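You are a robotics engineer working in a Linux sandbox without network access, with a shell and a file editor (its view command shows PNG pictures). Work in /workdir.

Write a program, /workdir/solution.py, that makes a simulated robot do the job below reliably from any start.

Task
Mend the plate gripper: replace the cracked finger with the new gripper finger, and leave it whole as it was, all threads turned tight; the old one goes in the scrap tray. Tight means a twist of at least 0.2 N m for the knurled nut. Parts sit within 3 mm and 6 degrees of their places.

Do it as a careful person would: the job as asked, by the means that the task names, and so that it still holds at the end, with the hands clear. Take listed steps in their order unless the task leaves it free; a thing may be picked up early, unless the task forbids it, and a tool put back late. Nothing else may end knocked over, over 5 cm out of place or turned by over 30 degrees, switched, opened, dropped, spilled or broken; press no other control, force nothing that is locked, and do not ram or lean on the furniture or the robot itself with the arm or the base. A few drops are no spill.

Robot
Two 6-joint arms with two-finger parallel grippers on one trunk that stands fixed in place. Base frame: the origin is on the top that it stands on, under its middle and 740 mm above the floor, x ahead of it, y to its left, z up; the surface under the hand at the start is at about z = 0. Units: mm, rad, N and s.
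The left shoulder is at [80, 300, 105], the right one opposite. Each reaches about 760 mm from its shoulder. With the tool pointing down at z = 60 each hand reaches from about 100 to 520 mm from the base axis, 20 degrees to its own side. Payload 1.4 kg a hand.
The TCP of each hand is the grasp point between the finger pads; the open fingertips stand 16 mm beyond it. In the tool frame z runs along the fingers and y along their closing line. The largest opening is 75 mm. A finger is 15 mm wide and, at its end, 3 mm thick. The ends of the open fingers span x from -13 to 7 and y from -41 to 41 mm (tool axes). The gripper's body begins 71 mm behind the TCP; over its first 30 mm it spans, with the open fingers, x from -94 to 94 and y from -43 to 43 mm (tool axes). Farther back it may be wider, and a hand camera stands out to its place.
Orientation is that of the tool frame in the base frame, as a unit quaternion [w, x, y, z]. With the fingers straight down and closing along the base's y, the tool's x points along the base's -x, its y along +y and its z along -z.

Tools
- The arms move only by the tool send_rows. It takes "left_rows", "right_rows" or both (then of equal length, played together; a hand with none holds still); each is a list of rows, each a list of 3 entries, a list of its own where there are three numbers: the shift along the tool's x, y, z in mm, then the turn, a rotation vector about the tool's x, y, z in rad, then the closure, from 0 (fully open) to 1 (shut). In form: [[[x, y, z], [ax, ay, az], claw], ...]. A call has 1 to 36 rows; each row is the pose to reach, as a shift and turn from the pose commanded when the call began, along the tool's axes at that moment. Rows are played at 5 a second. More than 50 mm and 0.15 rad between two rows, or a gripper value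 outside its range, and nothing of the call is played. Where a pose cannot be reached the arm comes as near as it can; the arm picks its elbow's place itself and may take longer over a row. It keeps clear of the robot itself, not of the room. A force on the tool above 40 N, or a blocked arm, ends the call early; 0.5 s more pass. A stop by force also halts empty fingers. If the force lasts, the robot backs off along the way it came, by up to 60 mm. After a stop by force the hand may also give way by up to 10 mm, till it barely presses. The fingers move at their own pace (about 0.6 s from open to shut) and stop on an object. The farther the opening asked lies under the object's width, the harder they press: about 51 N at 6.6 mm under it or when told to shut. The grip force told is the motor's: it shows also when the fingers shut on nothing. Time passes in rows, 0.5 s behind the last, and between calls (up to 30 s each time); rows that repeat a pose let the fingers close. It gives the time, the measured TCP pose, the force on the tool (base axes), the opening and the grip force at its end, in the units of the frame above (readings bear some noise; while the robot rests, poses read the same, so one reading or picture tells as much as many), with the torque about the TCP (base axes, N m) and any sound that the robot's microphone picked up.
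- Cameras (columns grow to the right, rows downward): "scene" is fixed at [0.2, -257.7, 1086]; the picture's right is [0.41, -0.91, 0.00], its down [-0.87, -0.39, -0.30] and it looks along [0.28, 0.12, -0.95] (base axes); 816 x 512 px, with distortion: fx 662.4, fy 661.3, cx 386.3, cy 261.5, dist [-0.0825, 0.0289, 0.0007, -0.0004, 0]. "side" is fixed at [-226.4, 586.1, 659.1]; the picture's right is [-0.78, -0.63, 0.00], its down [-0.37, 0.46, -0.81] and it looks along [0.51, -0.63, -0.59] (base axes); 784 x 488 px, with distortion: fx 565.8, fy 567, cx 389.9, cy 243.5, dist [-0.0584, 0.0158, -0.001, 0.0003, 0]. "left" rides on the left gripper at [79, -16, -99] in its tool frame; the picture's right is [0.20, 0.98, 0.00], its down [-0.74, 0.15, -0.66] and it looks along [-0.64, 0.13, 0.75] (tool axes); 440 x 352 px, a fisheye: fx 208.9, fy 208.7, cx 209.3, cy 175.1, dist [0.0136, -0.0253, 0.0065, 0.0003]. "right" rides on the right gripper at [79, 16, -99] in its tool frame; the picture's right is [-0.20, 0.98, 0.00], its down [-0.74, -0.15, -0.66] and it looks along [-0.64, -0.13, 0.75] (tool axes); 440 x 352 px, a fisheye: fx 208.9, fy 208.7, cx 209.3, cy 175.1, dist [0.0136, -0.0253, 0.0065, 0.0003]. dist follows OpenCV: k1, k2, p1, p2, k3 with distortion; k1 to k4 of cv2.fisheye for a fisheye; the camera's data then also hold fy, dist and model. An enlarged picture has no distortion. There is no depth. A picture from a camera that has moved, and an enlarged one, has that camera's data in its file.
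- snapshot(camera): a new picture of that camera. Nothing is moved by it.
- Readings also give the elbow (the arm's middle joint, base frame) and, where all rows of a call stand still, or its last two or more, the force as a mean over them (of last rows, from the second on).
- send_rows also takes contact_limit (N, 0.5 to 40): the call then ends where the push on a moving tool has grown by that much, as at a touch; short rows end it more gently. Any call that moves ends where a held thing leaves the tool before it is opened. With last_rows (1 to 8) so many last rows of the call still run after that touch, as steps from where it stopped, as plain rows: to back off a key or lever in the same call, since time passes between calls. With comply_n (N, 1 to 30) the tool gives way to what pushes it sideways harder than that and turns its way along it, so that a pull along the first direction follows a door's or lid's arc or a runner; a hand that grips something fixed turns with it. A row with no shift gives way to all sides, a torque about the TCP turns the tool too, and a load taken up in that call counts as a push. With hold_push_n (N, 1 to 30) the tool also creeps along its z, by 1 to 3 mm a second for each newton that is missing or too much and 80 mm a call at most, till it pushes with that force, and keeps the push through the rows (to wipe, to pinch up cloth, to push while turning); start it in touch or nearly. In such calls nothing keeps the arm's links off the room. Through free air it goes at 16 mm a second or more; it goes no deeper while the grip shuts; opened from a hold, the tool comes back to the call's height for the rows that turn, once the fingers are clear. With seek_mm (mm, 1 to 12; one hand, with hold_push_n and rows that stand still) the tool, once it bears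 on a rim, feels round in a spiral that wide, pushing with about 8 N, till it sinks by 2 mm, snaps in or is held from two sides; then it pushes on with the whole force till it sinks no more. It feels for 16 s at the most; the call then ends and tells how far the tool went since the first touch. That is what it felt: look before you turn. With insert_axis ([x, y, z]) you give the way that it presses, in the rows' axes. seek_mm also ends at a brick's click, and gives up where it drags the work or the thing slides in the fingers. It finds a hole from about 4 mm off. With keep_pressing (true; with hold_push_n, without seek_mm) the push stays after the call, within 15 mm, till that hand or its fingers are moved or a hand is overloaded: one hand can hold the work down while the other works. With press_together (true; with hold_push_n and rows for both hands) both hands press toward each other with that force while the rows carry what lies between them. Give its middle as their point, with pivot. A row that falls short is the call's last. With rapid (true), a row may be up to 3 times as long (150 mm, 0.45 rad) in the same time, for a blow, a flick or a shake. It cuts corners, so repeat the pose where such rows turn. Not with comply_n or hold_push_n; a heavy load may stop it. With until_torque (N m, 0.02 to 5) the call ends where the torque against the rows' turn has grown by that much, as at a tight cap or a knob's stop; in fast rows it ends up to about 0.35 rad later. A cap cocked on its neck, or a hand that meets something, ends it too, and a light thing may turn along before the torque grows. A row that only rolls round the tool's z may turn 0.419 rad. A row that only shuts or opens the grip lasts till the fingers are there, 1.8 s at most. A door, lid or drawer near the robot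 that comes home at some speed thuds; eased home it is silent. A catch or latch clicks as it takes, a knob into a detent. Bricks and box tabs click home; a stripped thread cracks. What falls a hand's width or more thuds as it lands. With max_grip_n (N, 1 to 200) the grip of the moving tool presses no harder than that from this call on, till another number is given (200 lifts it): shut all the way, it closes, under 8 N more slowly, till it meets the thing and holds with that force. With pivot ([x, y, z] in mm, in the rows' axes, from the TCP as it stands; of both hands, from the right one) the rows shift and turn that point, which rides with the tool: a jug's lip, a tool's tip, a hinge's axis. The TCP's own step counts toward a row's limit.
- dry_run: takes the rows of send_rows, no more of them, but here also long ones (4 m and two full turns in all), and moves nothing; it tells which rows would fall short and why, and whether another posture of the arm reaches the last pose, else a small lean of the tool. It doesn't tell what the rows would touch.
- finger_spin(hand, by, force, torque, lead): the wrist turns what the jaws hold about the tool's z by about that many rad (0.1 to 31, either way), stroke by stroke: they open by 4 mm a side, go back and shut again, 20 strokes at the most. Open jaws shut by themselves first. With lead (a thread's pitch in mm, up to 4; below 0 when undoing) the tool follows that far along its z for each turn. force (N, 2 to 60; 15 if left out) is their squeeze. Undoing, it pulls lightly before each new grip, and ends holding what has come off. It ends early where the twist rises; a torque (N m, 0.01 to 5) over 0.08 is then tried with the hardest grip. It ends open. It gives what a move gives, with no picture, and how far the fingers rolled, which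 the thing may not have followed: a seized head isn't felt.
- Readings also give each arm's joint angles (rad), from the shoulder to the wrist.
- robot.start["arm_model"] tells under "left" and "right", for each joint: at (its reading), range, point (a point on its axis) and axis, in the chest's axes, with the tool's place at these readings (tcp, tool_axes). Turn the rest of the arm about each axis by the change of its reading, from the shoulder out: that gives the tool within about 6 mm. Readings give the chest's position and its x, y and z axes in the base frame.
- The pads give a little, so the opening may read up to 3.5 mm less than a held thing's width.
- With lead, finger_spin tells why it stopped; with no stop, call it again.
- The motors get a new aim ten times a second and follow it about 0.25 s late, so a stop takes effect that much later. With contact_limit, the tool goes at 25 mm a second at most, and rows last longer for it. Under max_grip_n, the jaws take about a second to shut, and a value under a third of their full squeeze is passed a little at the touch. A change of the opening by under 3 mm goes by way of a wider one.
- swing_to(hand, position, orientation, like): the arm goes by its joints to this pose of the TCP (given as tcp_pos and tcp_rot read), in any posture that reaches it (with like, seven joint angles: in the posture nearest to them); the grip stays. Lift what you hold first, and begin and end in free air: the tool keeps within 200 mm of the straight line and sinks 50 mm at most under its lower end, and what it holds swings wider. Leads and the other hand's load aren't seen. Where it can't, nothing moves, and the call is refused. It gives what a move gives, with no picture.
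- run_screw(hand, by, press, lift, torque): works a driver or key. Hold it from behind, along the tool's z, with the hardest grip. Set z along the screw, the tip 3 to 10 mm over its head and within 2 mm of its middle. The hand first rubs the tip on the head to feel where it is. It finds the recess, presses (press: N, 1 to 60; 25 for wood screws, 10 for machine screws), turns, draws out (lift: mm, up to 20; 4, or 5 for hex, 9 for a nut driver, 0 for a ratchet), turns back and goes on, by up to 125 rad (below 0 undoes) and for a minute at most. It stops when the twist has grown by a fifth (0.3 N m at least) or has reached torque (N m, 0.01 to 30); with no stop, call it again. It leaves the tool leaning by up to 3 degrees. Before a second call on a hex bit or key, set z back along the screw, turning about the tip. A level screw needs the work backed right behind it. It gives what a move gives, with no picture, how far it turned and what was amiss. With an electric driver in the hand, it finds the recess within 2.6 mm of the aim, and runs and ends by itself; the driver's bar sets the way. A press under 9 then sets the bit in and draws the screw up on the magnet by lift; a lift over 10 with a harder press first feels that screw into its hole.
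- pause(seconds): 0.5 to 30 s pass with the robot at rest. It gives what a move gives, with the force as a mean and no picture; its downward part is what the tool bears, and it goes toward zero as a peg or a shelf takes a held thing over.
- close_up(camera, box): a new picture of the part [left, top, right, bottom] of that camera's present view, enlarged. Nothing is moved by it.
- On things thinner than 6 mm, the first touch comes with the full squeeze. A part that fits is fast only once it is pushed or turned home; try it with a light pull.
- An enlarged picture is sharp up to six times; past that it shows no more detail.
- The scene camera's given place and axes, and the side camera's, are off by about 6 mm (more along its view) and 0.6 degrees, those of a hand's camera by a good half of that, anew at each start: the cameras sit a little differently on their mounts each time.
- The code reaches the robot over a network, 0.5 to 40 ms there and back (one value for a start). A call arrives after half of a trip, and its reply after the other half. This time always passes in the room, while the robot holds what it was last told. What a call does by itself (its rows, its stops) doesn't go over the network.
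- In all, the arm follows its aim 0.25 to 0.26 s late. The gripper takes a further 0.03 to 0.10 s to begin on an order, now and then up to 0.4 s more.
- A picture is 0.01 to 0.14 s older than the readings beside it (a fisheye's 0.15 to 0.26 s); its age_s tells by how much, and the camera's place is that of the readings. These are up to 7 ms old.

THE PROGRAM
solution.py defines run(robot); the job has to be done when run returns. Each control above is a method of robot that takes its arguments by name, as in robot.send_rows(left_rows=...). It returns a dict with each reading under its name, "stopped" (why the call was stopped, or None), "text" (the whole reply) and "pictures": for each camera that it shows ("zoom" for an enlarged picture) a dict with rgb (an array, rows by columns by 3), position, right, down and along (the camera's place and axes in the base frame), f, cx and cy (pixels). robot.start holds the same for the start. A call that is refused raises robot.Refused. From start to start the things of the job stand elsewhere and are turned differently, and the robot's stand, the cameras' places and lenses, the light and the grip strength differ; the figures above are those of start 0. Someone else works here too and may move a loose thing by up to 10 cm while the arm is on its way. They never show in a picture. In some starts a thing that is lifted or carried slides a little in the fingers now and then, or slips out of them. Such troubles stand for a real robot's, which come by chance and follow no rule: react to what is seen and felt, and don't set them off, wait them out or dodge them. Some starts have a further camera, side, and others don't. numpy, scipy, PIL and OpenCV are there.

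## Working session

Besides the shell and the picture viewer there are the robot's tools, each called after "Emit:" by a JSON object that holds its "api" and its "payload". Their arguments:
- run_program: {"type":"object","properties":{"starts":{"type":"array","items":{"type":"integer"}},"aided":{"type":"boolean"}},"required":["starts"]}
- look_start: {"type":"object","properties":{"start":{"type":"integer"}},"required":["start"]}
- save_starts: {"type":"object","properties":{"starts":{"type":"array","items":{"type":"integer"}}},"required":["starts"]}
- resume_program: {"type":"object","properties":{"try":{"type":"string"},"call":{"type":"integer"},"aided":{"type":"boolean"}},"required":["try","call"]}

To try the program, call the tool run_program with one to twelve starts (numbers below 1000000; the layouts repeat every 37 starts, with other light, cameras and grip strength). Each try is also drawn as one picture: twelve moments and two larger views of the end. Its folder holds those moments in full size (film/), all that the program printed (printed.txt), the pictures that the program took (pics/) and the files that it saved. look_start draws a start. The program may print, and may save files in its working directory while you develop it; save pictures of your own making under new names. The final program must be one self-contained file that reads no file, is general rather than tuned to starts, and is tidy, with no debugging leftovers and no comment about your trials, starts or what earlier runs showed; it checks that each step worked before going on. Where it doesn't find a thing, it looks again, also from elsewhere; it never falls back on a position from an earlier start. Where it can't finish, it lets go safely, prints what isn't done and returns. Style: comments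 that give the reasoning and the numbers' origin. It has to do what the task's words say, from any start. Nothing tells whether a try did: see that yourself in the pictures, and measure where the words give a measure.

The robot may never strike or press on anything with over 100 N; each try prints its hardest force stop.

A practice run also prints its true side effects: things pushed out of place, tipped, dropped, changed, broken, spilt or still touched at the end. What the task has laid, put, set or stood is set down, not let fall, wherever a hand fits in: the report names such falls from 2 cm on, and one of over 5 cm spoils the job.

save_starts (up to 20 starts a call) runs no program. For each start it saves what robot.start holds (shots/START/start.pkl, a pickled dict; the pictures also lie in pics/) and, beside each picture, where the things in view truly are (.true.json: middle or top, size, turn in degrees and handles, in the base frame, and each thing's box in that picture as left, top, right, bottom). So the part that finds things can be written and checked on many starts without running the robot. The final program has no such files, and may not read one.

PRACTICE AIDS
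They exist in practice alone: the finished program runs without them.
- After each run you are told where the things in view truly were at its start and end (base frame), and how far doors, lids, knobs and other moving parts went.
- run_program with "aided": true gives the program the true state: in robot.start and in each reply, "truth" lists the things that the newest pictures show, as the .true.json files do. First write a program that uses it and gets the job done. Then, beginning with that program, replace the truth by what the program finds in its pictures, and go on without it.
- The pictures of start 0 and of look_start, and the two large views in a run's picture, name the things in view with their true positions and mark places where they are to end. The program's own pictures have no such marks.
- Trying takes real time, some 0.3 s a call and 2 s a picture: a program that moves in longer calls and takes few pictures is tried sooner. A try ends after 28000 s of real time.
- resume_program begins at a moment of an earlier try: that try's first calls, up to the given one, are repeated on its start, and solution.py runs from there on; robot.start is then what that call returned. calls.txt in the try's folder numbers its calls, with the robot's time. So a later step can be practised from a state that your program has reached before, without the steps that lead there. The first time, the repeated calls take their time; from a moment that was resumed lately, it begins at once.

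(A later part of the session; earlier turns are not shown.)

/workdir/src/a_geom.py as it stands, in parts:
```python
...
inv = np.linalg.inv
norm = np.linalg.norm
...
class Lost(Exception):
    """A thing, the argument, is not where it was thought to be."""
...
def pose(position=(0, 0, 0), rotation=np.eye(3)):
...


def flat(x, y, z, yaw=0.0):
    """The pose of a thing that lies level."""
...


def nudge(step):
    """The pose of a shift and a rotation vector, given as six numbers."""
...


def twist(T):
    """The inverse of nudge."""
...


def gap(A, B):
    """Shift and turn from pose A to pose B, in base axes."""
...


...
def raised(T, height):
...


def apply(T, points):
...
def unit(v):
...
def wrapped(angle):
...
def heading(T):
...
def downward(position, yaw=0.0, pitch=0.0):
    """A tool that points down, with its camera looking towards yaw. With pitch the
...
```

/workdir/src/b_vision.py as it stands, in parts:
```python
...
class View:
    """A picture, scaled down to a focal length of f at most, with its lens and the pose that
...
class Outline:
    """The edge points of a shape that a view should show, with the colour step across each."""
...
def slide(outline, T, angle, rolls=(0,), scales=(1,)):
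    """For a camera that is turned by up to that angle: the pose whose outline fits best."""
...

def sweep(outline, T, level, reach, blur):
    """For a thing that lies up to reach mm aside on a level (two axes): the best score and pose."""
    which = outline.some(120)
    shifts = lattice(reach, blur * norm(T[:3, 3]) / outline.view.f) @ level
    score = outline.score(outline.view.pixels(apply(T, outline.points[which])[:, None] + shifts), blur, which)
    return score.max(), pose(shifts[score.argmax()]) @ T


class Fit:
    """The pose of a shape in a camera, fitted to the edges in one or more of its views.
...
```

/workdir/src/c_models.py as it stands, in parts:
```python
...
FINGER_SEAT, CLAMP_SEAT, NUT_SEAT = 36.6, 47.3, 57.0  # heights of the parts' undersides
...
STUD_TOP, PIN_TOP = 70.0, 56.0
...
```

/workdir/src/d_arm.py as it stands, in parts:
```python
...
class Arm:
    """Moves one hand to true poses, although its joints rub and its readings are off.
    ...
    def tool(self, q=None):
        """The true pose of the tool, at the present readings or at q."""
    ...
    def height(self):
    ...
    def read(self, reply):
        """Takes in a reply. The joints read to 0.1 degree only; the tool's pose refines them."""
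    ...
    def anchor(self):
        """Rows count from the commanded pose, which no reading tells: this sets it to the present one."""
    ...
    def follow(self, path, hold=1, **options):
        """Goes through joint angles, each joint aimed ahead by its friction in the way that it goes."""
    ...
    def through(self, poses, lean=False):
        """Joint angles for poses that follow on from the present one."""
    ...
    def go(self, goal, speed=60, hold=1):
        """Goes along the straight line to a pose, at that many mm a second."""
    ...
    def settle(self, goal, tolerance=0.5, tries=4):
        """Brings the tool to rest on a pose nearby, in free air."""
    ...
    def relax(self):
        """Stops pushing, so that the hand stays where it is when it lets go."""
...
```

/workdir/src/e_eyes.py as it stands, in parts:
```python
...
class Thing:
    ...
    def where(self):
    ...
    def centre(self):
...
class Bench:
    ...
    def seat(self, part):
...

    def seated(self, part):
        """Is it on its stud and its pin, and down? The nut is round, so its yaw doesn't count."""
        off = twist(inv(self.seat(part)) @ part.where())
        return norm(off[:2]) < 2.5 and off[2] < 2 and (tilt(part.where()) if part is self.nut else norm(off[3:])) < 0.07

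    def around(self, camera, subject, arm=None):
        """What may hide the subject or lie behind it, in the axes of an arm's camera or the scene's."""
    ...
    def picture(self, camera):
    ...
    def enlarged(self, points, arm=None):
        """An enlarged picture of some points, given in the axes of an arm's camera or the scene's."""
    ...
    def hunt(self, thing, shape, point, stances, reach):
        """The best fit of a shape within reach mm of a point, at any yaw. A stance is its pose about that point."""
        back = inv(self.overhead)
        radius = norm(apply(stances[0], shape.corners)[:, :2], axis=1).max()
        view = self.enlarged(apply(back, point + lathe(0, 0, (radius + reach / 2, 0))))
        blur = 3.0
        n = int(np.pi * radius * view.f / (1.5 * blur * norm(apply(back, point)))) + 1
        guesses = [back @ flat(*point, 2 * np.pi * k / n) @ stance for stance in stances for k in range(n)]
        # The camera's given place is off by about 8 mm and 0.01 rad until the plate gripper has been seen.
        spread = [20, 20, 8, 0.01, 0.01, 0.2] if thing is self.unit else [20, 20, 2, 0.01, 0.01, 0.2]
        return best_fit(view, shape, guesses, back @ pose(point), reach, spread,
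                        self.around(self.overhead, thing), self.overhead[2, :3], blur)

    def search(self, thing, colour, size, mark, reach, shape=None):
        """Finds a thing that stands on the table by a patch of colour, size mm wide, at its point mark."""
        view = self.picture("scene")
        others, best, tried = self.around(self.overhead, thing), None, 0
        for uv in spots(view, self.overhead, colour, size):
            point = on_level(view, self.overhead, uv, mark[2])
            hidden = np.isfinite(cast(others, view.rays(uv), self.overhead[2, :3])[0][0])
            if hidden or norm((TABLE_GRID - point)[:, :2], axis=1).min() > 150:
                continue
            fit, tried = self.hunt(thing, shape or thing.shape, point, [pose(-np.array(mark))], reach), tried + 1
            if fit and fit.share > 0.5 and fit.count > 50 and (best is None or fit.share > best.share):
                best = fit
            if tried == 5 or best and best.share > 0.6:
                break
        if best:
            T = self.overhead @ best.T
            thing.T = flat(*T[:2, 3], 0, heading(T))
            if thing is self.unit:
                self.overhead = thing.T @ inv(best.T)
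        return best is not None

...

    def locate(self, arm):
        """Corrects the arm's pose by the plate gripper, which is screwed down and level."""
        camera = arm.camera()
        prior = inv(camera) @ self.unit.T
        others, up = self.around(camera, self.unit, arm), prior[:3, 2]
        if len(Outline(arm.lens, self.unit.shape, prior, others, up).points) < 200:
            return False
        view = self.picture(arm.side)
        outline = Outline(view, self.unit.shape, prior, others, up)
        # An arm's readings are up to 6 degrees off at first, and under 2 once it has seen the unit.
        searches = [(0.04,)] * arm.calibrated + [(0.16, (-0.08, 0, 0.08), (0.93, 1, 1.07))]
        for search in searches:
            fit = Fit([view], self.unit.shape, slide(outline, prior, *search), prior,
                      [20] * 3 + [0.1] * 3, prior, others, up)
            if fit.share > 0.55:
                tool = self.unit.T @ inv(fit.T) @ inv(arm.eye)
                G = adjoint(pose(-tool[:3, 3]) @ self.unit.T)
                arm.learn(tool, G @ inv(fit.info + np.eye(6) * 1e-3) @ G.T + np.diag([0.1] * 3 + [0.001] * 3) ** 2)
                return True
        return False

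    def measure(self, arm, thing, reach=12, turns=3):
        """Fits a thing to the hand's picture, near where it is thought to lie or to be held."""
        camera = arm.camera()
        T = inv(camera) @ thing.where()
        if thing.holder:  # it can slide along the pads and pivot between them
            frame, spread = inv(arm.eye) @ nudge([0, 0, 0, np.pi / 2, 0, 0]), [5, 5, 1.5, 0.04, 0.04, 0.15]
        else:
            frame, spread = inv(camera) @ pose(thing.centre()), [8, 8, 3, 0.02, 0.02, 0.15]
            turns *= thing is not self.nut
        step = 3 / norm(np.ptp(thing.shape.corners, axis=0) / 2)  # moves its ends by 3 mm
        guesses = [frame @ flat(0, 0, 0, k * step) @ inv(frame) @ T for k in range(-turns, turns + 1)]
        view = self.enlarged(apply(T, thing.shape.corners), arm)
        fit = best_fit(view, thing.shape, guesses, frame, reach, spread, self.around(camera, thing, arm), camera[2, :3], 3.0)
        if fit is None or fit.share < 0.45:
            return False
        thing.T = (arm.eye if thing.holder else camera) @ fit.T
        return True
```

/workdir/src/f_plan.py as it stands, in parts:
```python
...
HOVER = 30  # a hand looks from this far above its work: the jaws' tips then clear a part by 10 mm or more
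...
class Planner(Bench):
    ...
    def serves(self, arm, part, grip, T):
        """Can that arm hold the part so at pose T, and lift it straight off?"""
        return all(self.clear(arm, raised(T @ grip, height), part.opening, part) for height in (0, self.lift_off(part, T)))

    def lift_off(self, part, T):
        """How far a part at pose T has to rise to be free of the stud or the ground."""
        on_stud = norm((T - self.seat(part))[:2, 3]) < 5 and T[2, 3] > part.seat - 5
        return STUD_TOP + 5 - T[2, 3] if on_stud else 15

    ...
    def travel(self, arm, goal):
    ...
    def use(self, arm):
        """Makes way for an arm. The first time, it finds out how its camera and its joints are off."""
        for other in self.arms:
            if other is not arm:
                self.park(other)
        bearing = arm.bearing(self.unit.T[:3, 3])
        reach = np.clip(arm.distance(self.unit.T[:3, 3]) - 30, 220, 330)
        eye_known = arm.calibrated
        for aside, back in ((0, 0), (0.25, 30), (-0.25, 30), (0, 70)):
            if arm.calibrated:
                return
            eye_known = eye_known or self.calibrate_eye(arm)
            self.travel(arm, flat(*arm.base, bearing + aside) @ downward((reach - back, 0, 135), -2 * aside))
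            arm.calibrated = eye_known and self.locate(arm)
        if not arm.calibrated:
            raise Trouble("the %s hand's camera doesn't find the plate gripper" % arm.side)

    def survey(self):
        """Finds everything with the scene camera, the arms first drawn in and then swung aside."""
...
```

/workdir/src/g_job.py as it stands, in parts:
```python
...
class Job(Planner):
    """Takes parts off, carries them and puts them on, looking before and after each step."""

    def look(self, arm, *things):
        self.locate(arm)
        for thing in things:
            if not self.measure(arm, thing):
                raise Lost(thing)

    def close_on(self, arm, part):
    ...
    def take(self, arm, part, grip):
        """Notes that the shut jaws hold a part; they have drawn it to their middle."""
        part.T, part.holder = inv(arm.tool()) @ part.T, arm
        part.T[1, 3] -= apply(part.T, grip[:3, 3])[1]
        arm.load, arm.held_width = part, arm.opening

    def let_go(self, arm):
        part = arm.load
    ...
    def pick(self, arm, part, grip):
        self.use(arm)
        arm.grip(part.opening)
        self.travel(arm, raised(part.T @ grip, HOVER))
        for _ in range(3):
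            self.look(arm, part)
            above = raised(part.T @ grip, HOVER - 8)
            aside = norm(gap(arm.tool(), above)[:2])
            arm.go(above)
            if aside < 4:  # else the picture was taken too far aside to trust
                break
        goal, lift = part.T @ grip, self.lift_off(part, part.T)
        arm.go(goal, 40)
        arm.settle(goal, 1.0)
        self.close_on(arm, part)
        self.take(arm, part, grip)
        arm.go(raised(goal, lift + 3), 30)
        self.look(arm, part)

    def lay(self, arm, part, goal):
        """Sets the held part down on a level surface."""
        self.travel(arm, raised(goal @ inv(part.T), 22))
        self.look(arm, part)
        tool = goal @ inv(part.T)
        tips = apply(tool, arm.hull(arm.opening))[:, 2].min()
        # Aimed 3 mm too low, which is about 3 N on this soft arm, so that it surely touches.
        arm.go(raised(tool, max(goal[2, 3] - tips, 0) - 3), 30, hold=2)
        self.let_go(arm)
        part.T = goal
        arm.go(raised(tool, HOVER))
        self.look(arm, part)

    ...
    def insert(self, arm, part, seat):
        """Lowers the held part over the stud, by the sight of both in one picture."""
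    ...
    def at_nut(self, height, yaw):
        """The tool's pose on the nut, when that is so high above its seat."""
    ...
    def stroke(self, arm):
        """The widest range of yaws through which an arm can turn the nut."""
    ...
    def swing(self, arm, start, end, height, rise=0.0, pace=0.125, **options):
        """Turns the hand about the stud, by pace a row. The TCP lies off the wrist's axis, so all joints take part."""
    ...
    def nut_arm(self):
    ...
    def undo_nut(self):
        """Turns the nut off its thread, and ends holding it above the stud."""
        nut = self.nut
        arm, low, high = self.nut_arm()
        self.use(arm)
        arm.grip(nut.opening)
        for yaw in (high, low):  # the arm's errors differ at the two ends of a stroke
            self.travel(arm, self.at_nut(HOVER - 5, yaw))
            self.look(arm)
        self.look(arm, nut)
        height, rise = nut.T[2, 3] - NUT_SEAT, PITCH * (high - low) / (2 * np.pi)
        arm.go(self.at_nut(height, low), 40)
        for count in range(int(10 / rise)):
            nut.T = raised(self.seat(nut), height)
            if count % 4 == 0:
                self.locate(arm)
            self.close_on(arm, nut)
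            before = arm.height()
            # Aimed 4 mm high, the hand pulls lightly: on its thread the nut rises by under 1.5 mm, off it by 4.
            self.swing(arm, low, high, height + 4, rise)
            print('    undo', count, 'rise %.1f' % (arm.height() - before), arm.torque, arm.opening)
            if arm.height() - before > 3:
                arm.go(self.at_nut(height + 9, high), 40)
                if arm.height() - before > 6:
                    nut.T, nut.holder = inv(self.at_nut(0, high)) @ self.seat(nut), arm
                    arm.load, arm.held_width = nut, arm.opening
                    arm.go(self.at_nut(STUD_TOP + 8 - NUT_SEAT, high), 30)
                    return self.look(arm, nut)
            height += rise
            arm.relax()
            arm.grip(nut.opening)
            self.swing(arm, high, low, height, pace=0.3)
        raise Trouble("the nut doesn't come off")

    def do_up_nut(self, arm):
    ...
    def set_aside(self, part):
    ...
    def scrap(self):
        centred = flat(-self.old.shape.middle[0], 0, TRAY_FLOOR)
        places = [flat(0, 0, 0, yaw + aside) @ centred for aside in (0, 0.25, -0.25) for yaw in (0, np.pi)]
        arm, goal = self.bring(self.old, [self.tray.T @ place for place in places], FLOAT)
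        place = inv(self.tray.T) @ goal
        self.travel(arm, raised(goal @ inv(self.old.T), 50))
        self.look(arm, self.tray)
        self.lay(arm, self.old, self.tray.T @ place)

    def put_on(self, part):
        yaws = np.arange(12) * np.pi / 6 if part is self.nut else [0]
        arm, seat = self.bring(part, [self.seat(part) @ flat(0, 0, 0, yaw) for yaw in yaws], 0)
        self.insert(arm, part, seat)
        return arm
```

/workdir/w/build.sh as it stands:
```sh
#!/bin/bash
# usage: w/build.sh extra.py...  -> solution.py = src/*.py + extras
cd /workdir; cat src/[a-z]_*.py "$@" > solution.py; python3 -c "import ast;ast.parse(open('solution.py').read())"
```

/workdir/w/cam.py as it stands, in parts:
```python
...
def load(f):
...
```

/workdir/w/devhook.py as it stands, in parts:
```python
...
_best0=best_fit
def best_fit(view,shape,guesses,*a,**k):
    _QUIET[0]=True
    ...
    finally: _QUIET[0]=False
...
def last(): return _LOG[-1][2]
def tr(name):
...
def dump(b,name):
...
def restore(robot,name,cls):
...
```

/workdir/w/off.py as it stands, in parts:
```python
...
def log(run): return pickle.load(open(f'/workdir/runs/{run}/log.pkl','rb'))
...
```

View /tmp/m3.png

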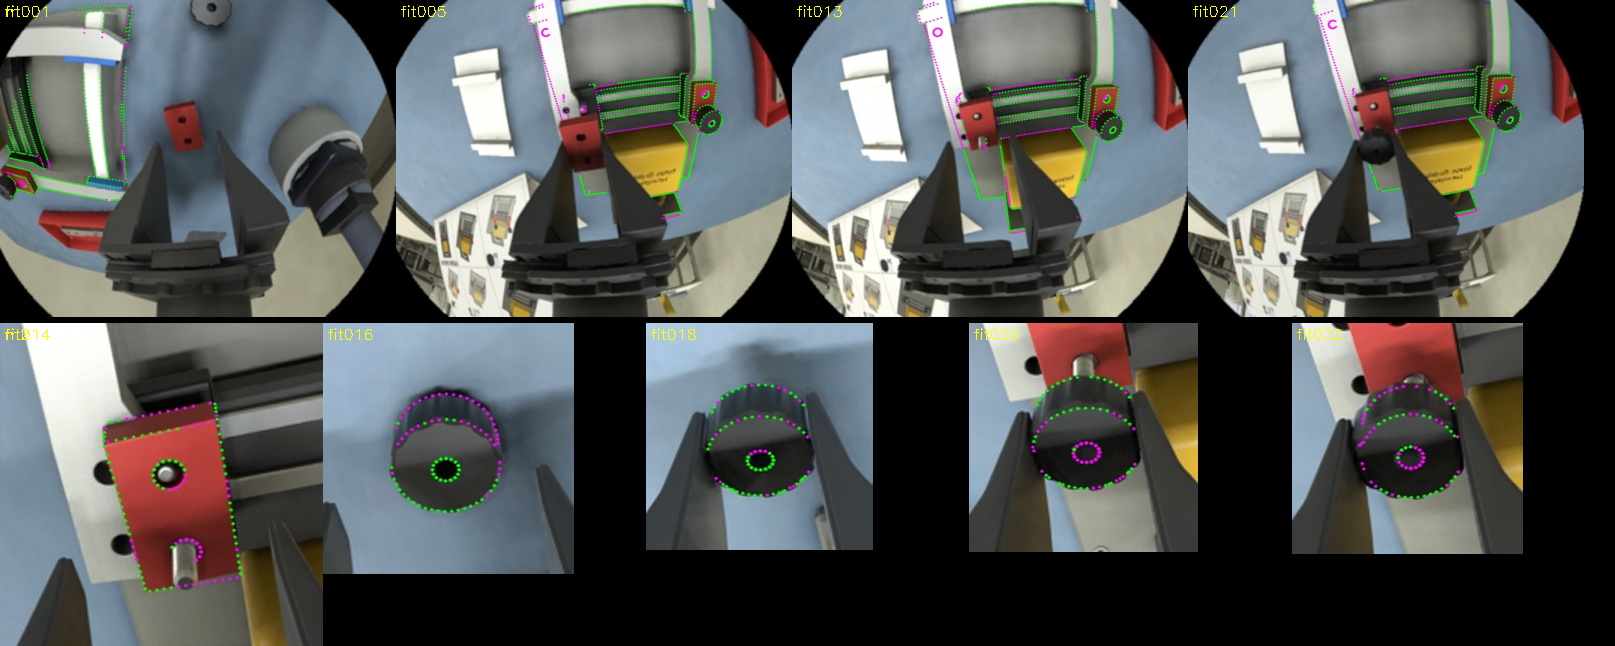

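```bash
cd /workdir && python3 - <<'E'
exec(open('/workdir/w/off.py').read())
L=log('023_start33'); st=pickle.load(open('runs/022_start33/s5.pkl','rb'))
class R: start=st['start']
a=Arm(R,'right'); eye0=a.eye.copy()
for i,(n,k,r) in enumerate(L):
    if n in('send_rows','swing_to'): a.read(r)
    elif n in('snapshot','close_up'):
        p=list(r['pictures'].values())[0]; v=View(p); d=gap(a.read_tool@eye0,v.pose)
        print(i,n[:4],d[:3].round(1),np.degrees(d[3:]).round(2),p.get('age_s'),end=' | ' if n=='snapshot' else '\n')
E
python3 w/mont.py /tmp/m.png 2 1.2 runs/023_start33/fit013.jpg runs/022_start33/fit015.jpg
```

```text
3 snap [-0.5 -1.7 -0.2] [ 0.07 -0.08 -0.04] 0.177 | 4 clos [-0.5 -1.6 -0.3] [ 0.1  -0.09 -0.04] 0.171
13 snap [-0.8 -2.  -0. ] [ 0.07 -0.06 -0.11] 0.189 | 14 clos [-0.9 -1.9  0.2] [ 0.06 -0.06 -0.1 ] 0.183
16 snap [0.6 0.2 0.2] [ 0.07  0.1  -0.14] 0.18 | 17 clos [0.6 0.3 0.2] [ 0.07  0.1  -0.16] 0.174
19 snap [0.6 0.  0. ] [ 0.08  0.07 -0.07] 0.183 | 20 clos [0.7 0.  0. ] [ 0.09  0.06 -0.07] 0.178
23 snap [ 0.3 -0.1  0.4] [0.04 0.14 0.03] 0.178 | 24 clos [ 0.2 -0.   0.4] [0.03 0.14 0.04] 0.185
26 snap [0.3 0.1 0. ] [-0.04  0.04 -0.02] 0.186 | 27 clos [0.2 0.1 0. ] [-0.04  0.04 -0.  ] 0.171
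31 snap [0.3 0.6 0.1] [-0.02  0.05 -0.09] 0.188 | 32 clos [0.1 0.3 0.8] [-0.05  0.09 -0.08] 0.179
35 snap [ 0.3 -0.2 -0.2] [0.07 0.05 0.  ] 0.181 | 36 clos [ 0.3 -0.1 -0.2] [ 0.07  0.05 -0.  ] 0.175
45 snap [ 0.3 -0.  -0. ] [-0.12  0.08 -0.03] 0.164 | 46 clos [ 0.2 -0.1  0.1] [-0.15  0.1  -0.03] 0.166
48 snap [ 0.2  0.1 -0.1] [ 0.06  0.04 -0.09] 0.164 | 49 clos [ 0.2  0.1 -0.1] [ 0.06  0.04 -0.09] 0.165
51 snap [ 0.7 -0.  -0.1] [ 0.07  0.06 -0.05] 0.159 | 52 clos [ 1.  -0.1 -0.1] [ 0.13  0.01 -0.08] 0.174
```

View /tmp/m.png

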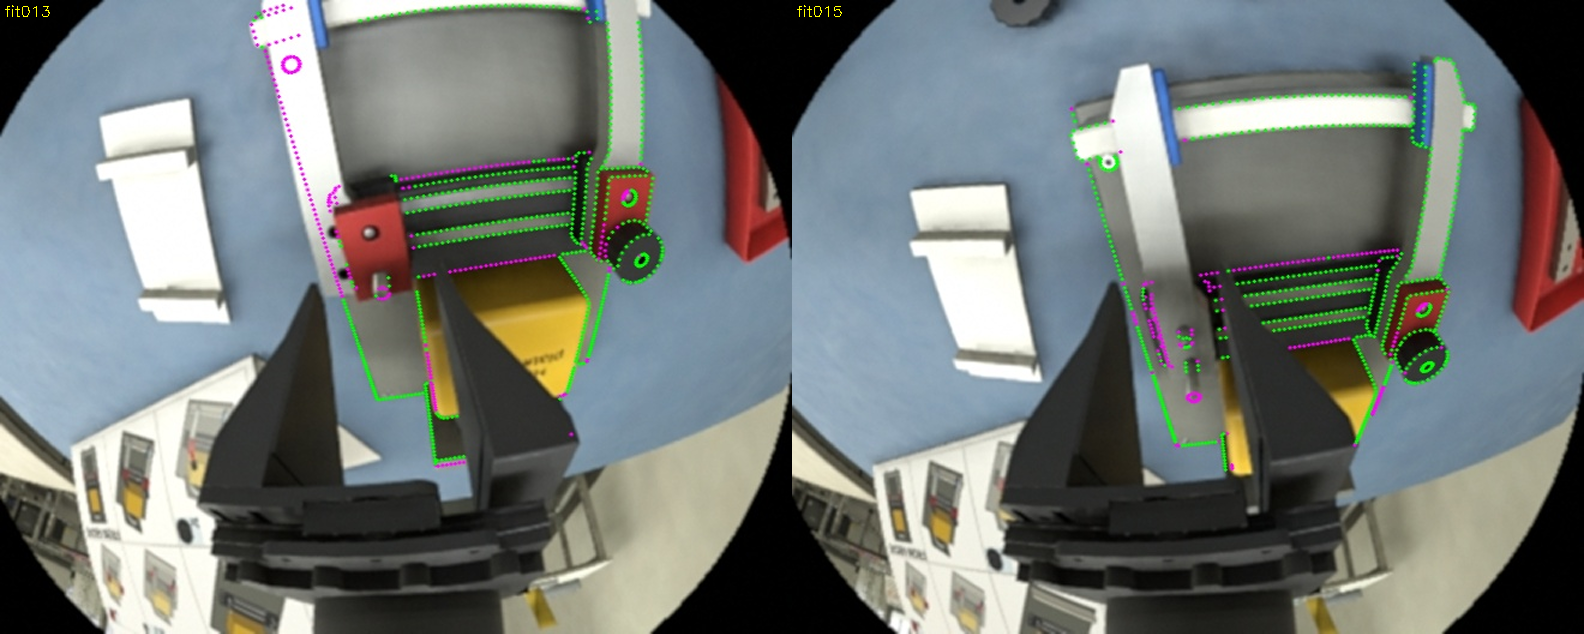

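```bash
cd /workdir && python3 - <<'E'
p='src/b_vision.py'; s=open(p).read()
a=s.index("def best_fit(")
s=s[:a]+'''def best_fit(view, shape, guesses, frame, reach, spread, others, up, prior=None):
    """Tries each guess up to reach mm aside along the x and y of frame, and fits the best few."""
    outlines = [(Outline(view, shape, T, others, up), T) for T in guesses]
    trials = [sweep(outline, T, frame[:3, :2].T, reach) for outline, T in outlines if len(outline.points) > 15]
    starts = [T for _, T in sorted(trials, key=lambda trial: -trial[0])[:4]] + [prior] * (prior is not None)
    fits = [Fit([view], shape, T, T if prior is None else prior, spread, frame, others, up) for T in starts]
    return max(fits, key=lambda fit: fit.count * fit.share, default=None)
'''
s=s.replace('''def sweep(outline, T, level, reach, blur):''','''def sweep(outline, T, level, reach, blur=3.0):''')
open(p,'w').write(s)

p='src/e_eyes.py'; s=open(p).read()
s=s.replace('''        blur = 3.0
        n = int(np.pi * radius * view.f / (1.5 * blur * norm(apply(back, point)))) + 1
''','''        n = int(np.pi * radius * view.f / (4.5 * norm(apply(back, point)))) + 1  # its ends are within 4.5 px of a guess
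''').replace("self.overhead[2, :3], blur)","self.overhead[2, :3])")
s=s.replace('''    def locate(self, arm):
''','''    def locate(self, arm, close_views):
''')
s=s.replace("fit = Fit([view], self.unit.shape, slide(","fit = Fit([view] + close_views, self.unit.shape, slide(")
a=s.index("    def measure(")
s=s[:a]+'''    def measure(self, arm, thing, view):
        """Fits a thing to the hand's picture, near where it is thought to lie or to be held."""
        camera = arm.camera()
        T, prior = inv(camera) @ thing.where(), None
        # The picture tells little of a small part's distance, so what is known besides has to fix that.
        if thing.holder:  # it may have slid a little along the pads or pivoted between them
            frame, prior = inv(arm.eye) @ nudge([0, 0, 0, np.pi / 2, 0, 0]), inv(arm.eye) @ thing.held
            spread = [0.7, 0.7, 1, 0.03, 0.03, 0.03] if thing is self.nut else [2, 2, 1.5, 0.04, 0.04, 0.15]
        elif self.on_stud(thing.T):
            frame, prior, spread = T, T, [0.6, 0.6, 4, 0.03, 0.03, 0.05]
        else:
            frame, spread = inv(camera) @ pose(thing.centre()), [8, 8, 1, 0.02, 0.02, 0.15]
        step = 3 / norm(np.ptp(thing.shape.corners, axis=0) / 2)  # moves its ends by 3 mm
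        turns = [0] if thing is self.nut else range(-4, 5)
        guesses = [frame @ flat(0, 0, 0, k * step) @ inv(frame) @ T for k in turns]
        fit = best_fit(view, thing.shape, guesses, frame, 12, spread, self.around(camera, thing, arm), camera[2, :3], prior)
        if fit is None or fit.share < 0.4:
            return False
        thing.T = (arm.eye if thing.holder else camera) @ fit.T
        return True

    def look(self, arm, thing=None):
        """Sets an arm, and a thing, right by the hand's camera; tells whether that or else the unit was seen."""
        arm.read(self.robot.pause(seconds=0.5))  # the arm creeps on by up to 2 mm after a move
        views = [self.enlarged(apply(inv(arm.camera()) @ thing.where(), thing.shape.corners), arm)] if thing else []
        located = self.locate(arm, views)
        return self.measure(arm, thing, views[0]) if thing else located
'''
s=s.replace('''    def seated(self, part):''','''    def on_stud(self, T):
        return norm((T - self.unit.T)[:2, 3]) < 5 and FINGER_SEAT - 5 < T[2, 3] < STUD_TOP + 5

    def seated(self, part):''')
open(p,'w').write(s)

p='src/f_plan.py'; s=open(p).read()
s=s.replace('''        on_stud = norm((T - self.seat(part))[:2, 3]) < 5 and T[2, 3] > part.seat - 5
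        return STUD_TOP + 5 - T[2, 3] if on_stud else 15''','''        return STUD_TOP + 5 - T[2, 3] if self.on_stud(T) else 15''')
s=s.replace("def lift_off(self, part, T)","def lift_off(self, T)").replace("self.lift_off(part, T)","self.lift_off(T)")
s=s.replace("eye_known and self.locate(arm)","eye_known and self.look(arm)")
open(p,'w').write(s)

p='src/g_job.py'; s=open(p).read()
s=s.replace('''    def look(self, arm, *things):
        self.locate(arm)
        for thing in things:
            if not self.measure(arm, thing):
                raise Lost(thing)
''','''    def expect(self, arm, thing):
        if not self.look(arm, thing):
            raise Lost(thing)
''')
s=s.replace("self.lift_off(part, part.T)","self.lift_off(part.T)")
s=s.replace('''        arm.load, arm.held_width = part, arm.opening

    def let_go''','''        part.held, arm.load, arm.held_width = part.T, part, arm.opening

    def let_go''')
s=s.replace('''            self.look(arm, part)
            above = raised(part.T @ grip, HOVER - 8)''','''            self.expect(arm, part)
            above = raised(part.T @ grip, HOVER - 8)''')
s=s.replace('''        arm.go(raised(tool, HOVER))
        self.look(arm, part)''','''        arm.go(raised(tool, HOVER))
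        self.expect(arm, part)''')
s=s.replace("self.locate(arm)","self.look(arm)").replace("self.look(arm, self.tray)","self.expect(arm, self.tray)")
s=s.replace('''                    nut.T, nut.holder = inv(self.at_nut(0, high)) @ self.seat(nut), arm
                    arm.load, arm.held_width = nut, arm.opening
''','''                    nut.T = arm.tool() @ inv(grip)
                    self.take(arm, nut, grip)
''')
s=s.replace('''            before = arm.height()
''','''            before = arm.height()
            grip = downward((0, 0, before - NUT_SEAT - height), low)
''')
s=s.replace('''        self.insert(arm, part, seat)
        return arm''','''        self.insert(arm, part, seat)
        if part is self.nut:
            return arm
        self.let_go(arm)
        part.T = seat
        arm.go(raised(arm.tool(), HOVER))
        self.expect(arm, part)
        print('  seated', self.seated(part), twist(inv(self.seat(part)) @ part.T))''')
open(p,'w').write(s)
E
cat > w/y2.py <<'E'

def run(robot):
    b=Job(robot); b.survey(); dump(b,'s0.pkl')
    b.undo_nut(); dump(b,'s1.pkl')
    b.set_aside(b.nut); dump(b,'s2.pkl')
    b.set_aside(b.clamp); dump(b,'s3.pkl')
    b.scrap(); dump(b,'s4.pkl')
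    b.put_on(b.new); dump(b,'s5.pkl')
    b.put_on(b.clamp); dump(b,'s6.pkl')
    arm=b.put_on(b.nut); dump(b,'s7.pkl')
    b.do_up_nut(arm); dump(b,'s8.pkl')
E
w/build.sh w/y2.py w/devhook.py
```

```text
(no output)
```

Emit:
{"api": "run_program", "payload": {"starts": [16], "aided": true}}

```text
start 16: the program ran to its end; ended at 644 s after 338 calls; force stops 0; side effects: pg nut1 is still touched; picture: runs/024_start16/film.png
truly, at the start (base frame, mm): gripper finger middle [207.0, 58.0, 42.0], turned 90.0 degrees; finger clamp middle [257.0, 58.0, 52.0], turned -90.0 degrees; gripper finger middle [270.0, -160.0, 23.0], turned -65.0 degrees; finger clamp middle [257.0, -58.0, 52.0], turned -90.0 degrees; knurled nut middle [268.0, 58.0, 65.0], turned -90.0 degrees; knurled nut middle [268.0, -58.0, 65.0], turned -90.0 degrees; cracked finger middle [207.0, -58.0, 42.0], turned -90.0 degrees; scrap top [260.0, 194.0, 4.0], turned -89.0 degrees; leaflet middle [515.0, -337.0, 133.0], turned -98.0 degrees; scrap tray middle [260.0, 194.0, 15.0], turned -89.0 degrees; spares rest middle [271.0, -160.0, 9.0], turned -65.0 degrees
truly, at the end (base frame, mm): gripper finger middle [207.0, 58.0, 42.0], turned 90.0 degrees; finger clamp middle [257.0, 58.0, 52.0], turned -90.0 degrees; gripper finger middle [206.0, -58.0, 42.0], turned -90.0 degrees; finger clamp middle [257.0, -58.0, 52.0], turned -87.0 degrees; knurled nut middle [268.0, 58.0, 65.0], turned -90.0 degrees; knurled nut middle [268.0, -58.0, 65.0], turned -54.0 degrees; cracked finger middle [260.0, 194.0, 10.0], turned -89.0 degrees; scrap top [260.0, 193.0, 4.0], turned -90.0 degrees; spares rest middle [271.0, -160.0, 9.0], turned -65.0 degrees; scrap tray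 middle [260.0, 193.0, 15.0], turned -90.0 degrees; leaflet middle [515.0, -337.0, 133.0], turned -98.0 degrees
 [270.5 -60.8  57. ] 0.0 grip [ 0.    0.   18.5  -2.22  2.22  0.  ]
   fit068 [245] measure knurled nut 0.62/62 d [ 0.6 -1.9  0.2] [-0.1 -0.4 -0.6]
   fit069 [254] measure knurled nut 0.52/49 d [-0.4  0.8  0.5] [-0.   0.4  0. ]
   fit070 [259] locate  0.76/620 d [ 1.4  1.3 -1.2] [ 0.5 -0.4  0.3]
   fit071 [259] measure knurled nut 0.52/42 d [0.1 0.2 0. ] [ 0.6 -0.1 -0. ]
    hover [-0.8  -0.85 27.93] [ 0.41  0.19 -0.68] [([268.0, -58.0, 92.0], -24.0, 0)]
   fit072 [263] locate  0.73/601 d [-0.3 -0.2 -0.6] [ 0.4 -0.2 -0. ]
   fit073 [263] measure knurled nut 0.52/41 d [ 0.  -0.1  0. ] [-0.1 -0.1 -0. ]
    hover [ 0.06  0.25 18.27] [-0.29  0.2  -0.24] [([268.0, -57.0, 82.0], -23.0, 1)]
   fit074 [268] locate  0.74/620 d [-0.2  0.5  0.2] [ 0.5 -0.1 -0.1]
   fit075 [268] measure knurled nut 0.51/40 d [-0.  -0.1 -0. ] [-0.1 -0.   0.1]
    lower 6.0 0 [-0.16 -0.6   7.47] [-0.45  0.06  0.13] [([268.0, -58.0, 71.0], -23.0, 0)]
dumped s7.pkl at call 268 t 462.2
   fit076 [273] locate  0.63/402 d [0.4 1.6 0.5] [-0.1 -0.  -0.4]
    do up 0 None z 5.9 M -0.08 25.7 0.02691134271707818 [([268.0, -58.0, 71.0], 117.0, 0)]
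    do up 1 None z 0.9 M -0.10 25.4 0.02726803630461405 [([268.0, -58.0, 70.0], -107.0, 0)]
    do up 2 None z 2.3 M -0.15 25.6 0.023617572248087804 [([268.0, -58.0, 70.0], 32.0, 0)]
    do up 3 None z 0.6 M -0.11 25.6 0.02202667138324199 [([268.0, -58.0, 69.0], 169.0, 0)]
   fit077 [300] locate  0.65/403 d [-0.1 -0.3  0.4] [-0.4 -0.1 -0.1]
    do up 4 None z 1.4 M -0.09 25.2 0.03198551552090634 [([268.0, -58.0, 68.0], -50.0, 0)]
    do up 5 None z 0.4 M -0.09 25.6 0.03169002534760512 [([268.0, -58.0, 68.0], 90.0, 0)]
    do up 6 None z 0.0 M -0.13 25.5 0.022107477182009116 [([268.0, -58.0, 67.0], -132.0, 0)]
    do up 7 None z -1.8 M -0.11 25.5 0.024532790169728314 [([268.0, -58.0, 67.0], 9.0, 0)]
   fit078 [327] locate  0.62/377 d [ 0.3 -0.1 -0.1] [-0.1  0.  -0.1]
    do up 8 None z -2.0 M -0.11 25.8 0.023782579416069094 [([268.0, -58.0, 66.0], 148.0, 0)]
   [336 send_rows t=643.1] stopped in row 32 (right hand): the torque grew by the amount asked; the commanded pose is now the measured one ['stopped in row 32 (right hand): the torque grew by the amount asked; the commanded pose is now the measured one']
    do up 9 stopped in row 32 (right hand): the torque grew by the amount asked; the commanded pose is now the measured one z -2.7 M 0.04 25.4 0.0003022662251583874 [([268.0, -58.0, 65.0], -54.0, 0)]
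dumped s8.pkl at call 338 t 643.9
calls 338 cpu 63
```

```bash
cd /workdir && grep -v "undo\|do up" runs/024_start16/printed.txt | cut -c1-135 | head -95
```

```text
   fit001 [6] hunt plate gripper 0.80/408 d [0. 0. 0.] [0. 0. 0.]
   fit002 [8] hunt leaflet 0.99/106 d [0. 0. 0.] [0. 0. 0.]
   fit003 [12] hunt scrap tray 0.67/257 d [0. 0. 0.] [0. 0. 0.]
   fit004 [14] hunt spares rest 0.63/97 d [0. 0. 0.] [0. 0. 0.]
   fit005 [15] hunt new finger 0.89/153 d [0. 0. 0.] [0. 0. 0.]
dumped s0.pkl at call 15 t 26.3
   fit006 [16] calibrate_eye  0.96/136 d [-0.8  0.5  1. ] [0.1 0.1 0. ]
   fit007 [19] locate  0.78/541 d [-8.4  4.3  2.1] [1.7 1.8 0.3]
   fit008 [23] locate  0.70/474 d [0.5 5.6 1.3] [ 0.3 -0.3  0.1]
   fit009 [27] locate  0.81/403 d [ 0.4  0.9 -1.8] [-0.4  0.  -0.2]
   fit010 [30] locate  0.81/438 d [0.1 0.  0.1] [-0.1  0.1 -0. ]
   fit011 [30] measure knurled nut 0.48/48 d [ 0.2 -0.   0.9] [-0.   0.7  0.1]
   fit012 [33] locate  0.75/357 d [-2.5  1.8  0.3] [-0.1  0.   0.4]
   fit013 [55] locate  0.75/401 d [ 0.1 -0.   0.6] [-0.1 -0.1 -0.1]
   fit014 [77] locate  0.76/412 d [ 0.   0.1 -0. ] [-0.  -0.   0.1]
   fit015 [95] locate  0.71/510 d [ 2.9 -3.   1.2] [-0.3 -0.2 -0.2]
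   fit016 [95] measure knurled nut 0.64/59 d [ 0.9 -1.1  1. ] [-0.  -0.1  0. ]
dumped s1.pkl at call 95 t 230.5
  plan knurled nut right final [ 340. -220.    0.] -165.0 grip [-0.83  1.06 18.93 -1.71 -2.63  0.  ]
   fit017 [98] measure knurled nut 0.46/42 d [-0.5 -0.1 -0.1] [-0.5 -0.  -0. ]
   fit018 [105] locate  0.56/149 d [ 4.2 -2.3 -0.2] [ 2.5 -0.5 -1.8]
   fit019 [105] measure knurled nut 0.50/53 d [ 4.4 -6.7  0.1] [-0.2  0.1  1.5]
dumped s2.pkl at call 105 t 243.8
  plan clamp right final [ 91.   -99.98   0.  ] 0.0 grip [-11.     0.    16.2    0.     3.14   0.  ]
   fit020 [110] locate  0.81/748 d [-4.7  3.1 -0.3] [-0.   0.5  1.1]
   fit021 [110] measure clamp 0.80/93 d [-0.1 -0.   0.9] [ 0.1 -0.3 -0. ]
   fit022 [120] locate  0.81/646 d [ 0.  -1.2  1.1] [-0.2  0.1  0.2]
   fit023 [120] measure clamp 0.83/99 d [-0.4 -0.1  0.2] [-0.5 -0.3  0.3]
   fit024 [124] locate  0.75/221 d [ 2.3  0.1 -1.5] [ 0.6 -0.4 -0.3]
   fit025 [124] measure clamp 0.72/84 d [ 0.4 -0.2 -0.4] [ 0.1 -0.3 -0.2]
   fit026 [131] locate  0.71/234 d [-0.5 -2.2  0.4] [-0.2 -0.1 -0.7]
   fit027 [131] measure clamp 0.93/122 d [-1.1 -2.2  1.5] [-0.2 -0.1  0.1]
dumped s3.pkl at call 131 t 280.6
  plan cracked finger left final [324.25 191.58   4.  ] 1.0 grip [-57.5   -2.     8.4    0.     3.14   0.  ]
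   fit028 [133] calibrate_eye  0.99/145 d [-2.8  1.2  4.2] [-0.3 -0.1  0.1]
   fit029 [136] locate  0.74/687 d [ -6.8 -14.7   4.4] [-2.3 -1.3 -0.8]
   fit030 [141] locate  0.74/870 d [-1.8 -4.6  0.4] [-0.8 -0.3 -0.2]
   fit031 [141] measure cracked finger 0.79/140 d [ 0.  -0.1  0.7] [-1.  -0.6 -0.2]
   fit032 [152] locate  0.78/962 d [1.  1.1 2. ] [-0.1 -0.3 -0. ]
   fit033 [152] measure cracked finger 0.78/133 d [0.5 0.5 0.8] [ 0.4 -0.1  0.1]
   fit034 [156] locate  0.75/600 d [-12.1   2.3  -0.9] [-0.3  0.2  0.3]
   fit035 [156] measure scrap tray 0.52/184 d [-1.   0.9 -1. ] [ 0.4 -0.8 -0.2]
   fit036 [160] locate  0.74/354 d [-1.8 -1.4  0.7] [-0.5 -0.2 -0.1]
   fit037 [160] measure cracked finger 0.66/131 d [ 2.1  0.3 -0.7] [-0.4  0.   0.7]
   fit038 [167] locate  0.79/467 d [-1.  -0.1  0.9] [-0.2  0.  -0.2]
   fit039 [167] measure cracked finger 0.64/174 d [-0.1  2.   2.5] [ 0.5 -1.   0.5]
dumped s4.pkl at call 167 t 334.3
  plan new finger right final [270.5 -60.8  36.6] 0.0 grip [-57.5   -2.     8.4    0.     3.14   0.  ]
   fit040 [173] locate  0.76/780 d [-0.9  0.  -0.8] [-0.  -0.1  0.5]
   fit041 [173] measure new finger 0.54/129 d [ 0.8 -0.4  1. ] [-0.3 -0.8  0.3]
   fit042 [180] locate  0.70/664 d [-0.5 -0.9  0.5] [-0.1  0.1  0.1]
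   fit043 [180] measure new finger 0.59/83 d [ 0.4 -0.5 -0.5] [ 1.1 -0.1 -0.7]
   fit044 [184] locate  0.84/946 d [-1.3  1.6 -0.1] [0.1 0.2 0. ]
   fit045 [184] measure new finger 0.77/92 d [-0.7 -0.   0.5] [-0.9  0.3  0.1]
    hover [-0.5  -0.94 46.81] [-0.99  0.48 -0.07] [([260.0, 194.0, 10.0], -89.0, 0)]
   fit046 [188] locate  0.84/949 d [1.2 0.6 0.5] [ 0.3 -0.1 -0. ]
   fit047 [188] measure new finger 0.75/89 d [-0.   0.1  0. ] [0.2 0.1 0.1]
    hover [-0.55 -0.84 37.7 ] [-0.37  0.28  0.03] [([260.0, 194.0, 10.0], -89.0, 0)]
   fit048 [193] locate  0.82/909 d [ 0.2 -0.7 -0.7] [-0.  0. -0.]
   fit049 [193] measure new finger 0.75/92 d [ 0.1 -0.   0.2] [ 0.2 -0.3 -0. ]
    lower 26.4 0 [ 0.37  0.32 26.18] [-0.05 -0.24 -0.03] [([260.0, 194.0, 10.0], -89.0, 0)]
   fit050 [197] locate  0.83/780 d [-0.4 -0.  -0.4] [0.2 0.  0.1]
   fit051 [197] measure new finger 0.79/53 d [0.3 0.1 1.9] [-0.1 -1.8  0.2]
    lower -5 0 [0.17 0.04 1.46] [-0.39 -1.43  0.21] [([260.0, 194.0, 10.0], -89.0, 0)]
   fit052 [203] locate  0.78/1010 d [-0.3 -0.4  1.1] [-0.1  0.   0.1]
   fit053 [203] measure new finger 0.80/103 d [ 0.1  0.2 -0.2] [-0.1 -0.7  0.2]
  seated True [ 0.14  0.23 -0.17 -0.   -0.01  0.  ]
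dumped s5.pkl at call 203 t 380.4
  plan clamp right final [270.5 -60.8  47.3] 0.0 grip [-11.     0.    16.2    0.     3.14   0.  ]
   fit054 [208] locate  0.73/266 d [ 0.3 -0.6  1.2] [-0.2 -0.5 -0.3]
   fit055 [208] measure clamp 0.92/122 d [-0.5  1.4  0.4] [ 0.   0.2 -0.3]
   fit056 [218] locate  0.70/230 d [ 1.1 -0.3 -2.1] [1.  0.4 0.2]
   fit057 [218] measure clamp 0.88/104 d [ 0.1 -0.1 -0.4] [ 0.3 -0.1  0. ]
   fit058 [222] locate  0.84/690 d [ 0.2  1.2 -1. ] [-0.6  0.1  0.3]
   fit059 [222] measure clamp 0.87/103 d [-0.1  0.1  0.2] [ 0. -0.  0.]
    hover [-0.01 -0.64 38.  ] [ 0.32 -0.42 -0.77] [([257.0, -59.0, 90.0], -91.0, 0)]
   fit060 [226] locate  0.82/651 d [-1.   0.6  0. ] [-0.2  0.3  0.1]
   fit061 [226] measure clamp 0.89/101 d [ 0.1 -0.  -0.1] [0.2 0.  0. ]
    hover [ 1.57  0.71 30.1 ] [ 0.76 -0.59 -0.4 ] [([258.0, -57.0, 82.0], -91.0, 0)]
   fit062 [231] locate  0.83/636 d [-0.3  0.2  0. ] [0.  0.1 0.1]
   fit063 [231] measure clamp 0.81/90 d [-0.   0.  -0.1] [0.  0.1 0.1]
    lower 15.700000000000003 0 [ 0.63  0.36 16.86] [ 0.26 -0.2  -0.1 ] [([258.0, -57.0, 69.0], -90.0, 0)]
   fit064 [235] locate  0.77/581 d [ 0.5 -0.4  0. ] [-0.  -0.2 -0. ]
   fit065 [235] measure clamp 0.81/81 d [-0.5  0.1  0.6] [ 0.   0.4 -0.1]
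    lower -5 0 [-0.41  0.09  0.83] [ 0.32  0.04 -0.21] [([257.0, -58.0, 52.0], -90.0, 0)]
   fit066 [241] locate  0.77/747 d [ 0.6 -1.9  1.1] [-0.2  0.1 -0.5]
   fit067 [241] measure clamp 0.78/89 d [-0.1  0.1  0.8] [-0.  -0.3 -0.4]
  seated True [-0.08  0.11  0.81 -0.   -0.   -0.01]
dumped s6.pkl at call 241 t 424.0
  plan knurled nut right final [270.5 -60.8  57. ] 0.0 grip [ 0.    0.   18.5  -2.22  2.22  0.  ]
   fit068 [245] measure knurled nut 0.62/62 d [ 0.6 -1.9  0.2] [-0.1 -0.4 -0.6]
   fit069 [254] measure knurled nut 0.52/49 d [-0.4  0.8  0.5] [-0.   0.4  0. ]
   fit070 [259] locate  0.76/620 d [ 1.4  1.3 -1.2] [ 0.5 -0.4  0.3]
   fit071 [259] measure knurled nut 0.52/42 d [0.1 0.2 0. ] [ 0.6 -0.1 -0. ]
    hover [-0.8  -0.85 27.93] [ 0.41  0.19 -0.68] [([268.0, -58.0, 92.0], -24.0, 0)]
```

```bash
cd /workdir && python3 - <<'E'
exec(open('/workdir/w/off.py').read())
L=log('016_start0')
for n,k,r in L[1:6]: print(n,list(r['pictures'].keys()), 'truth' in r)
E
ls runs/024_start16/pics | wc -l
cat > w/y3.py <<'E'

def run(robot):
    b=restore(robot,'/workdir/runs/024_start16/s8.pkl',Job); arm=b.arms[0]
    arm.read(robot.pause(seconds=0.5)); arm.anchor()
    print(tr('nut'),tr('clamp'))
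    low,high=b.stroke(arm); mid=(low+high)/2
    def yaw(): return wrapped(heading(inv(b.unit.T) @ arm.tool()) - np.pi - mid) + mid
    arm.grip(43); b.swing(arm,yaw(),mid+0.6,0,pace=.3); b.look(arm); arm.go(b.at_nut(0,mid+0.6),40); arm.grip(0)
    y=yaw()
    for d in (0.03,0.06,0.09,0.12,0.15,0.18,0.21,0.25,0.3,0.35,0.4,0.5,0.6):
        arm.follow(arm.through([b.at_nut(0,y-d)]),hold=3); b.picture('right')
        print('d',d,'turned %.3f'%(y-yaw()),'M %.2f'%arm.torque,'lag %.3f'%(arm.aim-arm.q)[5],arm.opening,last()['truth'] and [(t['name'][-5:],t['centre'][2],t['yaw']) for t in last()['truth'] if -80<t['centre'][1]<-40])
    arm.relax(); arm.grip(43); arm.go(b.at_nut(30,yaw())); b.look(arm,b.nut); print(b.nut.T[2,3])
E
w/build.sh w/y3.py w/devhook.py
```

```text
swing_to [] True
send_rows [] True
close_up ['zoom'] True
send_rows [] True
snapshot ['right'] True
192
```

Emit:
{"api": "resume_program", "payload": {"try": "024_start16", "call": 338, "aided": true}}

```text
start 16: the program crashed; ended at 532 s after 13 calls; force stops 0; side effects: none; picture: runs/025_start16/film.png
truly, at the start (base frame, mm): gripper finger middle [207.0, 58.0, 42.0], turned 90.0 degrees; finger clamp middle [257.0, 58.0, 52.0], turned -90.0 degrees; gripper finger middle [270.0, -160.0, 23.0], turned -65.0 degrees; finger clamp middle [257.0, -58.0, 52.0], turned -90.0 degrees; knurled nut middle [268.0, 58.0, 65.0], turned -90.0 degrees; knurled nut middle [268.0, -58.0, 65.0], turned -90.0 degrees; cracked finger middle [207.0, -58.0, 42.0], turned -90.0 degrees; scrap top [260.0, 194.0, 4.0], turned -89.0 degrees; leaflet middle [515.0, -337.0, 133.0], turned -98.0 degrees; scrap tray middle [260.0, 194.0, 15.0], turned -89.0 degrees; spares rest middle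 [271.0, -160.0, 9.0], turned -65.0 degrees
truly, at the end (base frame, mm): gripper finger middle [207.0, 58.0, 42.0], turned 90.0 degrees; finger clamp middle [257.0, 58.0, 52.0], turned -90.0 degrees; gripper finger middle [270.0, -160.0, 23.0], turned -65.0 degrees; finger clamp middle [257.0, -58.0, 52.0], turned -90.0 degrees; knurled nut middle [268.0, 58.0, 65.0], turned -90.0 degrees; knurled nut middle [224.0, 59.0, 19.0], turned 60.0 degrees; cracked finger middle [206.0, -58.0, 42.0], turned -90.0 degrees; scrap top [260.0, 194.0, 4.0], turned -89.0 degrees; spares rest middle [271.0, -160.0, 9.0], turned -65.0 degrees; scrap tray middle [260.0, 194.0, 15.0], turned -89.0 degrees; leaflet middle [515.0, -337.0, 133.0], turned -98.0 degrees
[([268.0, 58.0, 65.0], -90.0, 0), ([224.0, 59.0, 19.0], 60.0, 90)] [([257.0, 58.0, 52.0], -90.0, 0), ([257.0, -58.0, 52.0], -90.0, 0)]
   [4 send_rows t=524.8] None ['right hand out of reach, approached as far as the arm can: row 5 (row 5: the arm would meet the other arm; short by 3.0 mm and 0.227 rad)']
   fit001 [7] locate  0.76/412 d [-2.8  0.1 -0.6] [-0.1  0.1  0.5]
   [8 send_rows t=528.0] None ['right hand out of reach, approached as far as the arm can: row 2 (row 2: the arm would meet the other arm; short by 0.0 mm and 0.07 rad)']
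   [11 send_rows t=531.0] None ['right hand out of reach, approached as far as the arm can: row 2 (row 2: the arm would meet the other arm; short by 7.0 mm and 0.035 rad)']
calls 13 cpu 2
Traceback (most recent call last):
  File "solution.py", line 1425, in run
    try: _run0(_Rec(robot))
         ~~~~~^^^^^^^^^^^^^
  File "solution.py", line 1344, in run
    print('d',d,'turned %.3f'%(y-yaw()),'M %.2f'%arm.torque,'lag %.3f'%(arm.aim-arm.q)[5],arm.opening,last()['truth'] and [(t['name'][-5:],t['centre'][2],t['yaw']) for t in last()['truth'] if -80<t['centre'][1]<-40])
                                                                                                                                                                                                    ~^^^^^^^^^^
KeyError: 'centre'
```

```bash
cd /workdir
cat > w/y3.py <<'E'

def run(robot):
    b=Job(robot); b.survey(); arm,low,high=b.nut_arm(); b.use(arm); mid=(low+high)/2
    def yaw(): return wrapped(heading(inv(b.unit.T) @ arm.tool()) - np.pi - mid) + mid
    arm.grip(43); b.travel(arm,b.at_nut(25,mid)); b.look(arm); arm.go(b.at_nut(0,mid),40); b.look(arm); arm.settle(b.at_nut(0,mid)); arm.grip(0)
    y=yaw()
    def go(d):
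        arm.follow(arm.through([b.at_nut(0,y+d)]),hold=2); b.picture('right')
        print('d',d,'turned %.3f'%(yaw()-y),'M %.2f'%arm.torque,'lag %.3f'%(arm.aim-arm.q)[5],arm.opening,[(t['name'][-3:],t['yaw']) for t in last()['truth'] if 'centre' in t and -80<t['centre'][1]<-40 and t['centre'][2]>30])
    for d in (0.03,0.06,0.09,0.12,0.15,0.2,0.3,0.5,0.8,0.6,0.4,0.3,0.2,0.15,0.1,0.05,0,-.03,-0.06,-0.09,-0.12,-0.15,-0.2,-0.25,-0.3,-0.35,-0.4,-0.5,-0.6,-.8): go(d)
    arm.relax(); arm.grip(43); arm.go(b.at_nut(30,yaw())); b.look(arm,b.nut); print(b.nut.T[2,3])
E
w/build.sh w/y3.py w/devhook.py
```

```text
(no output)
```

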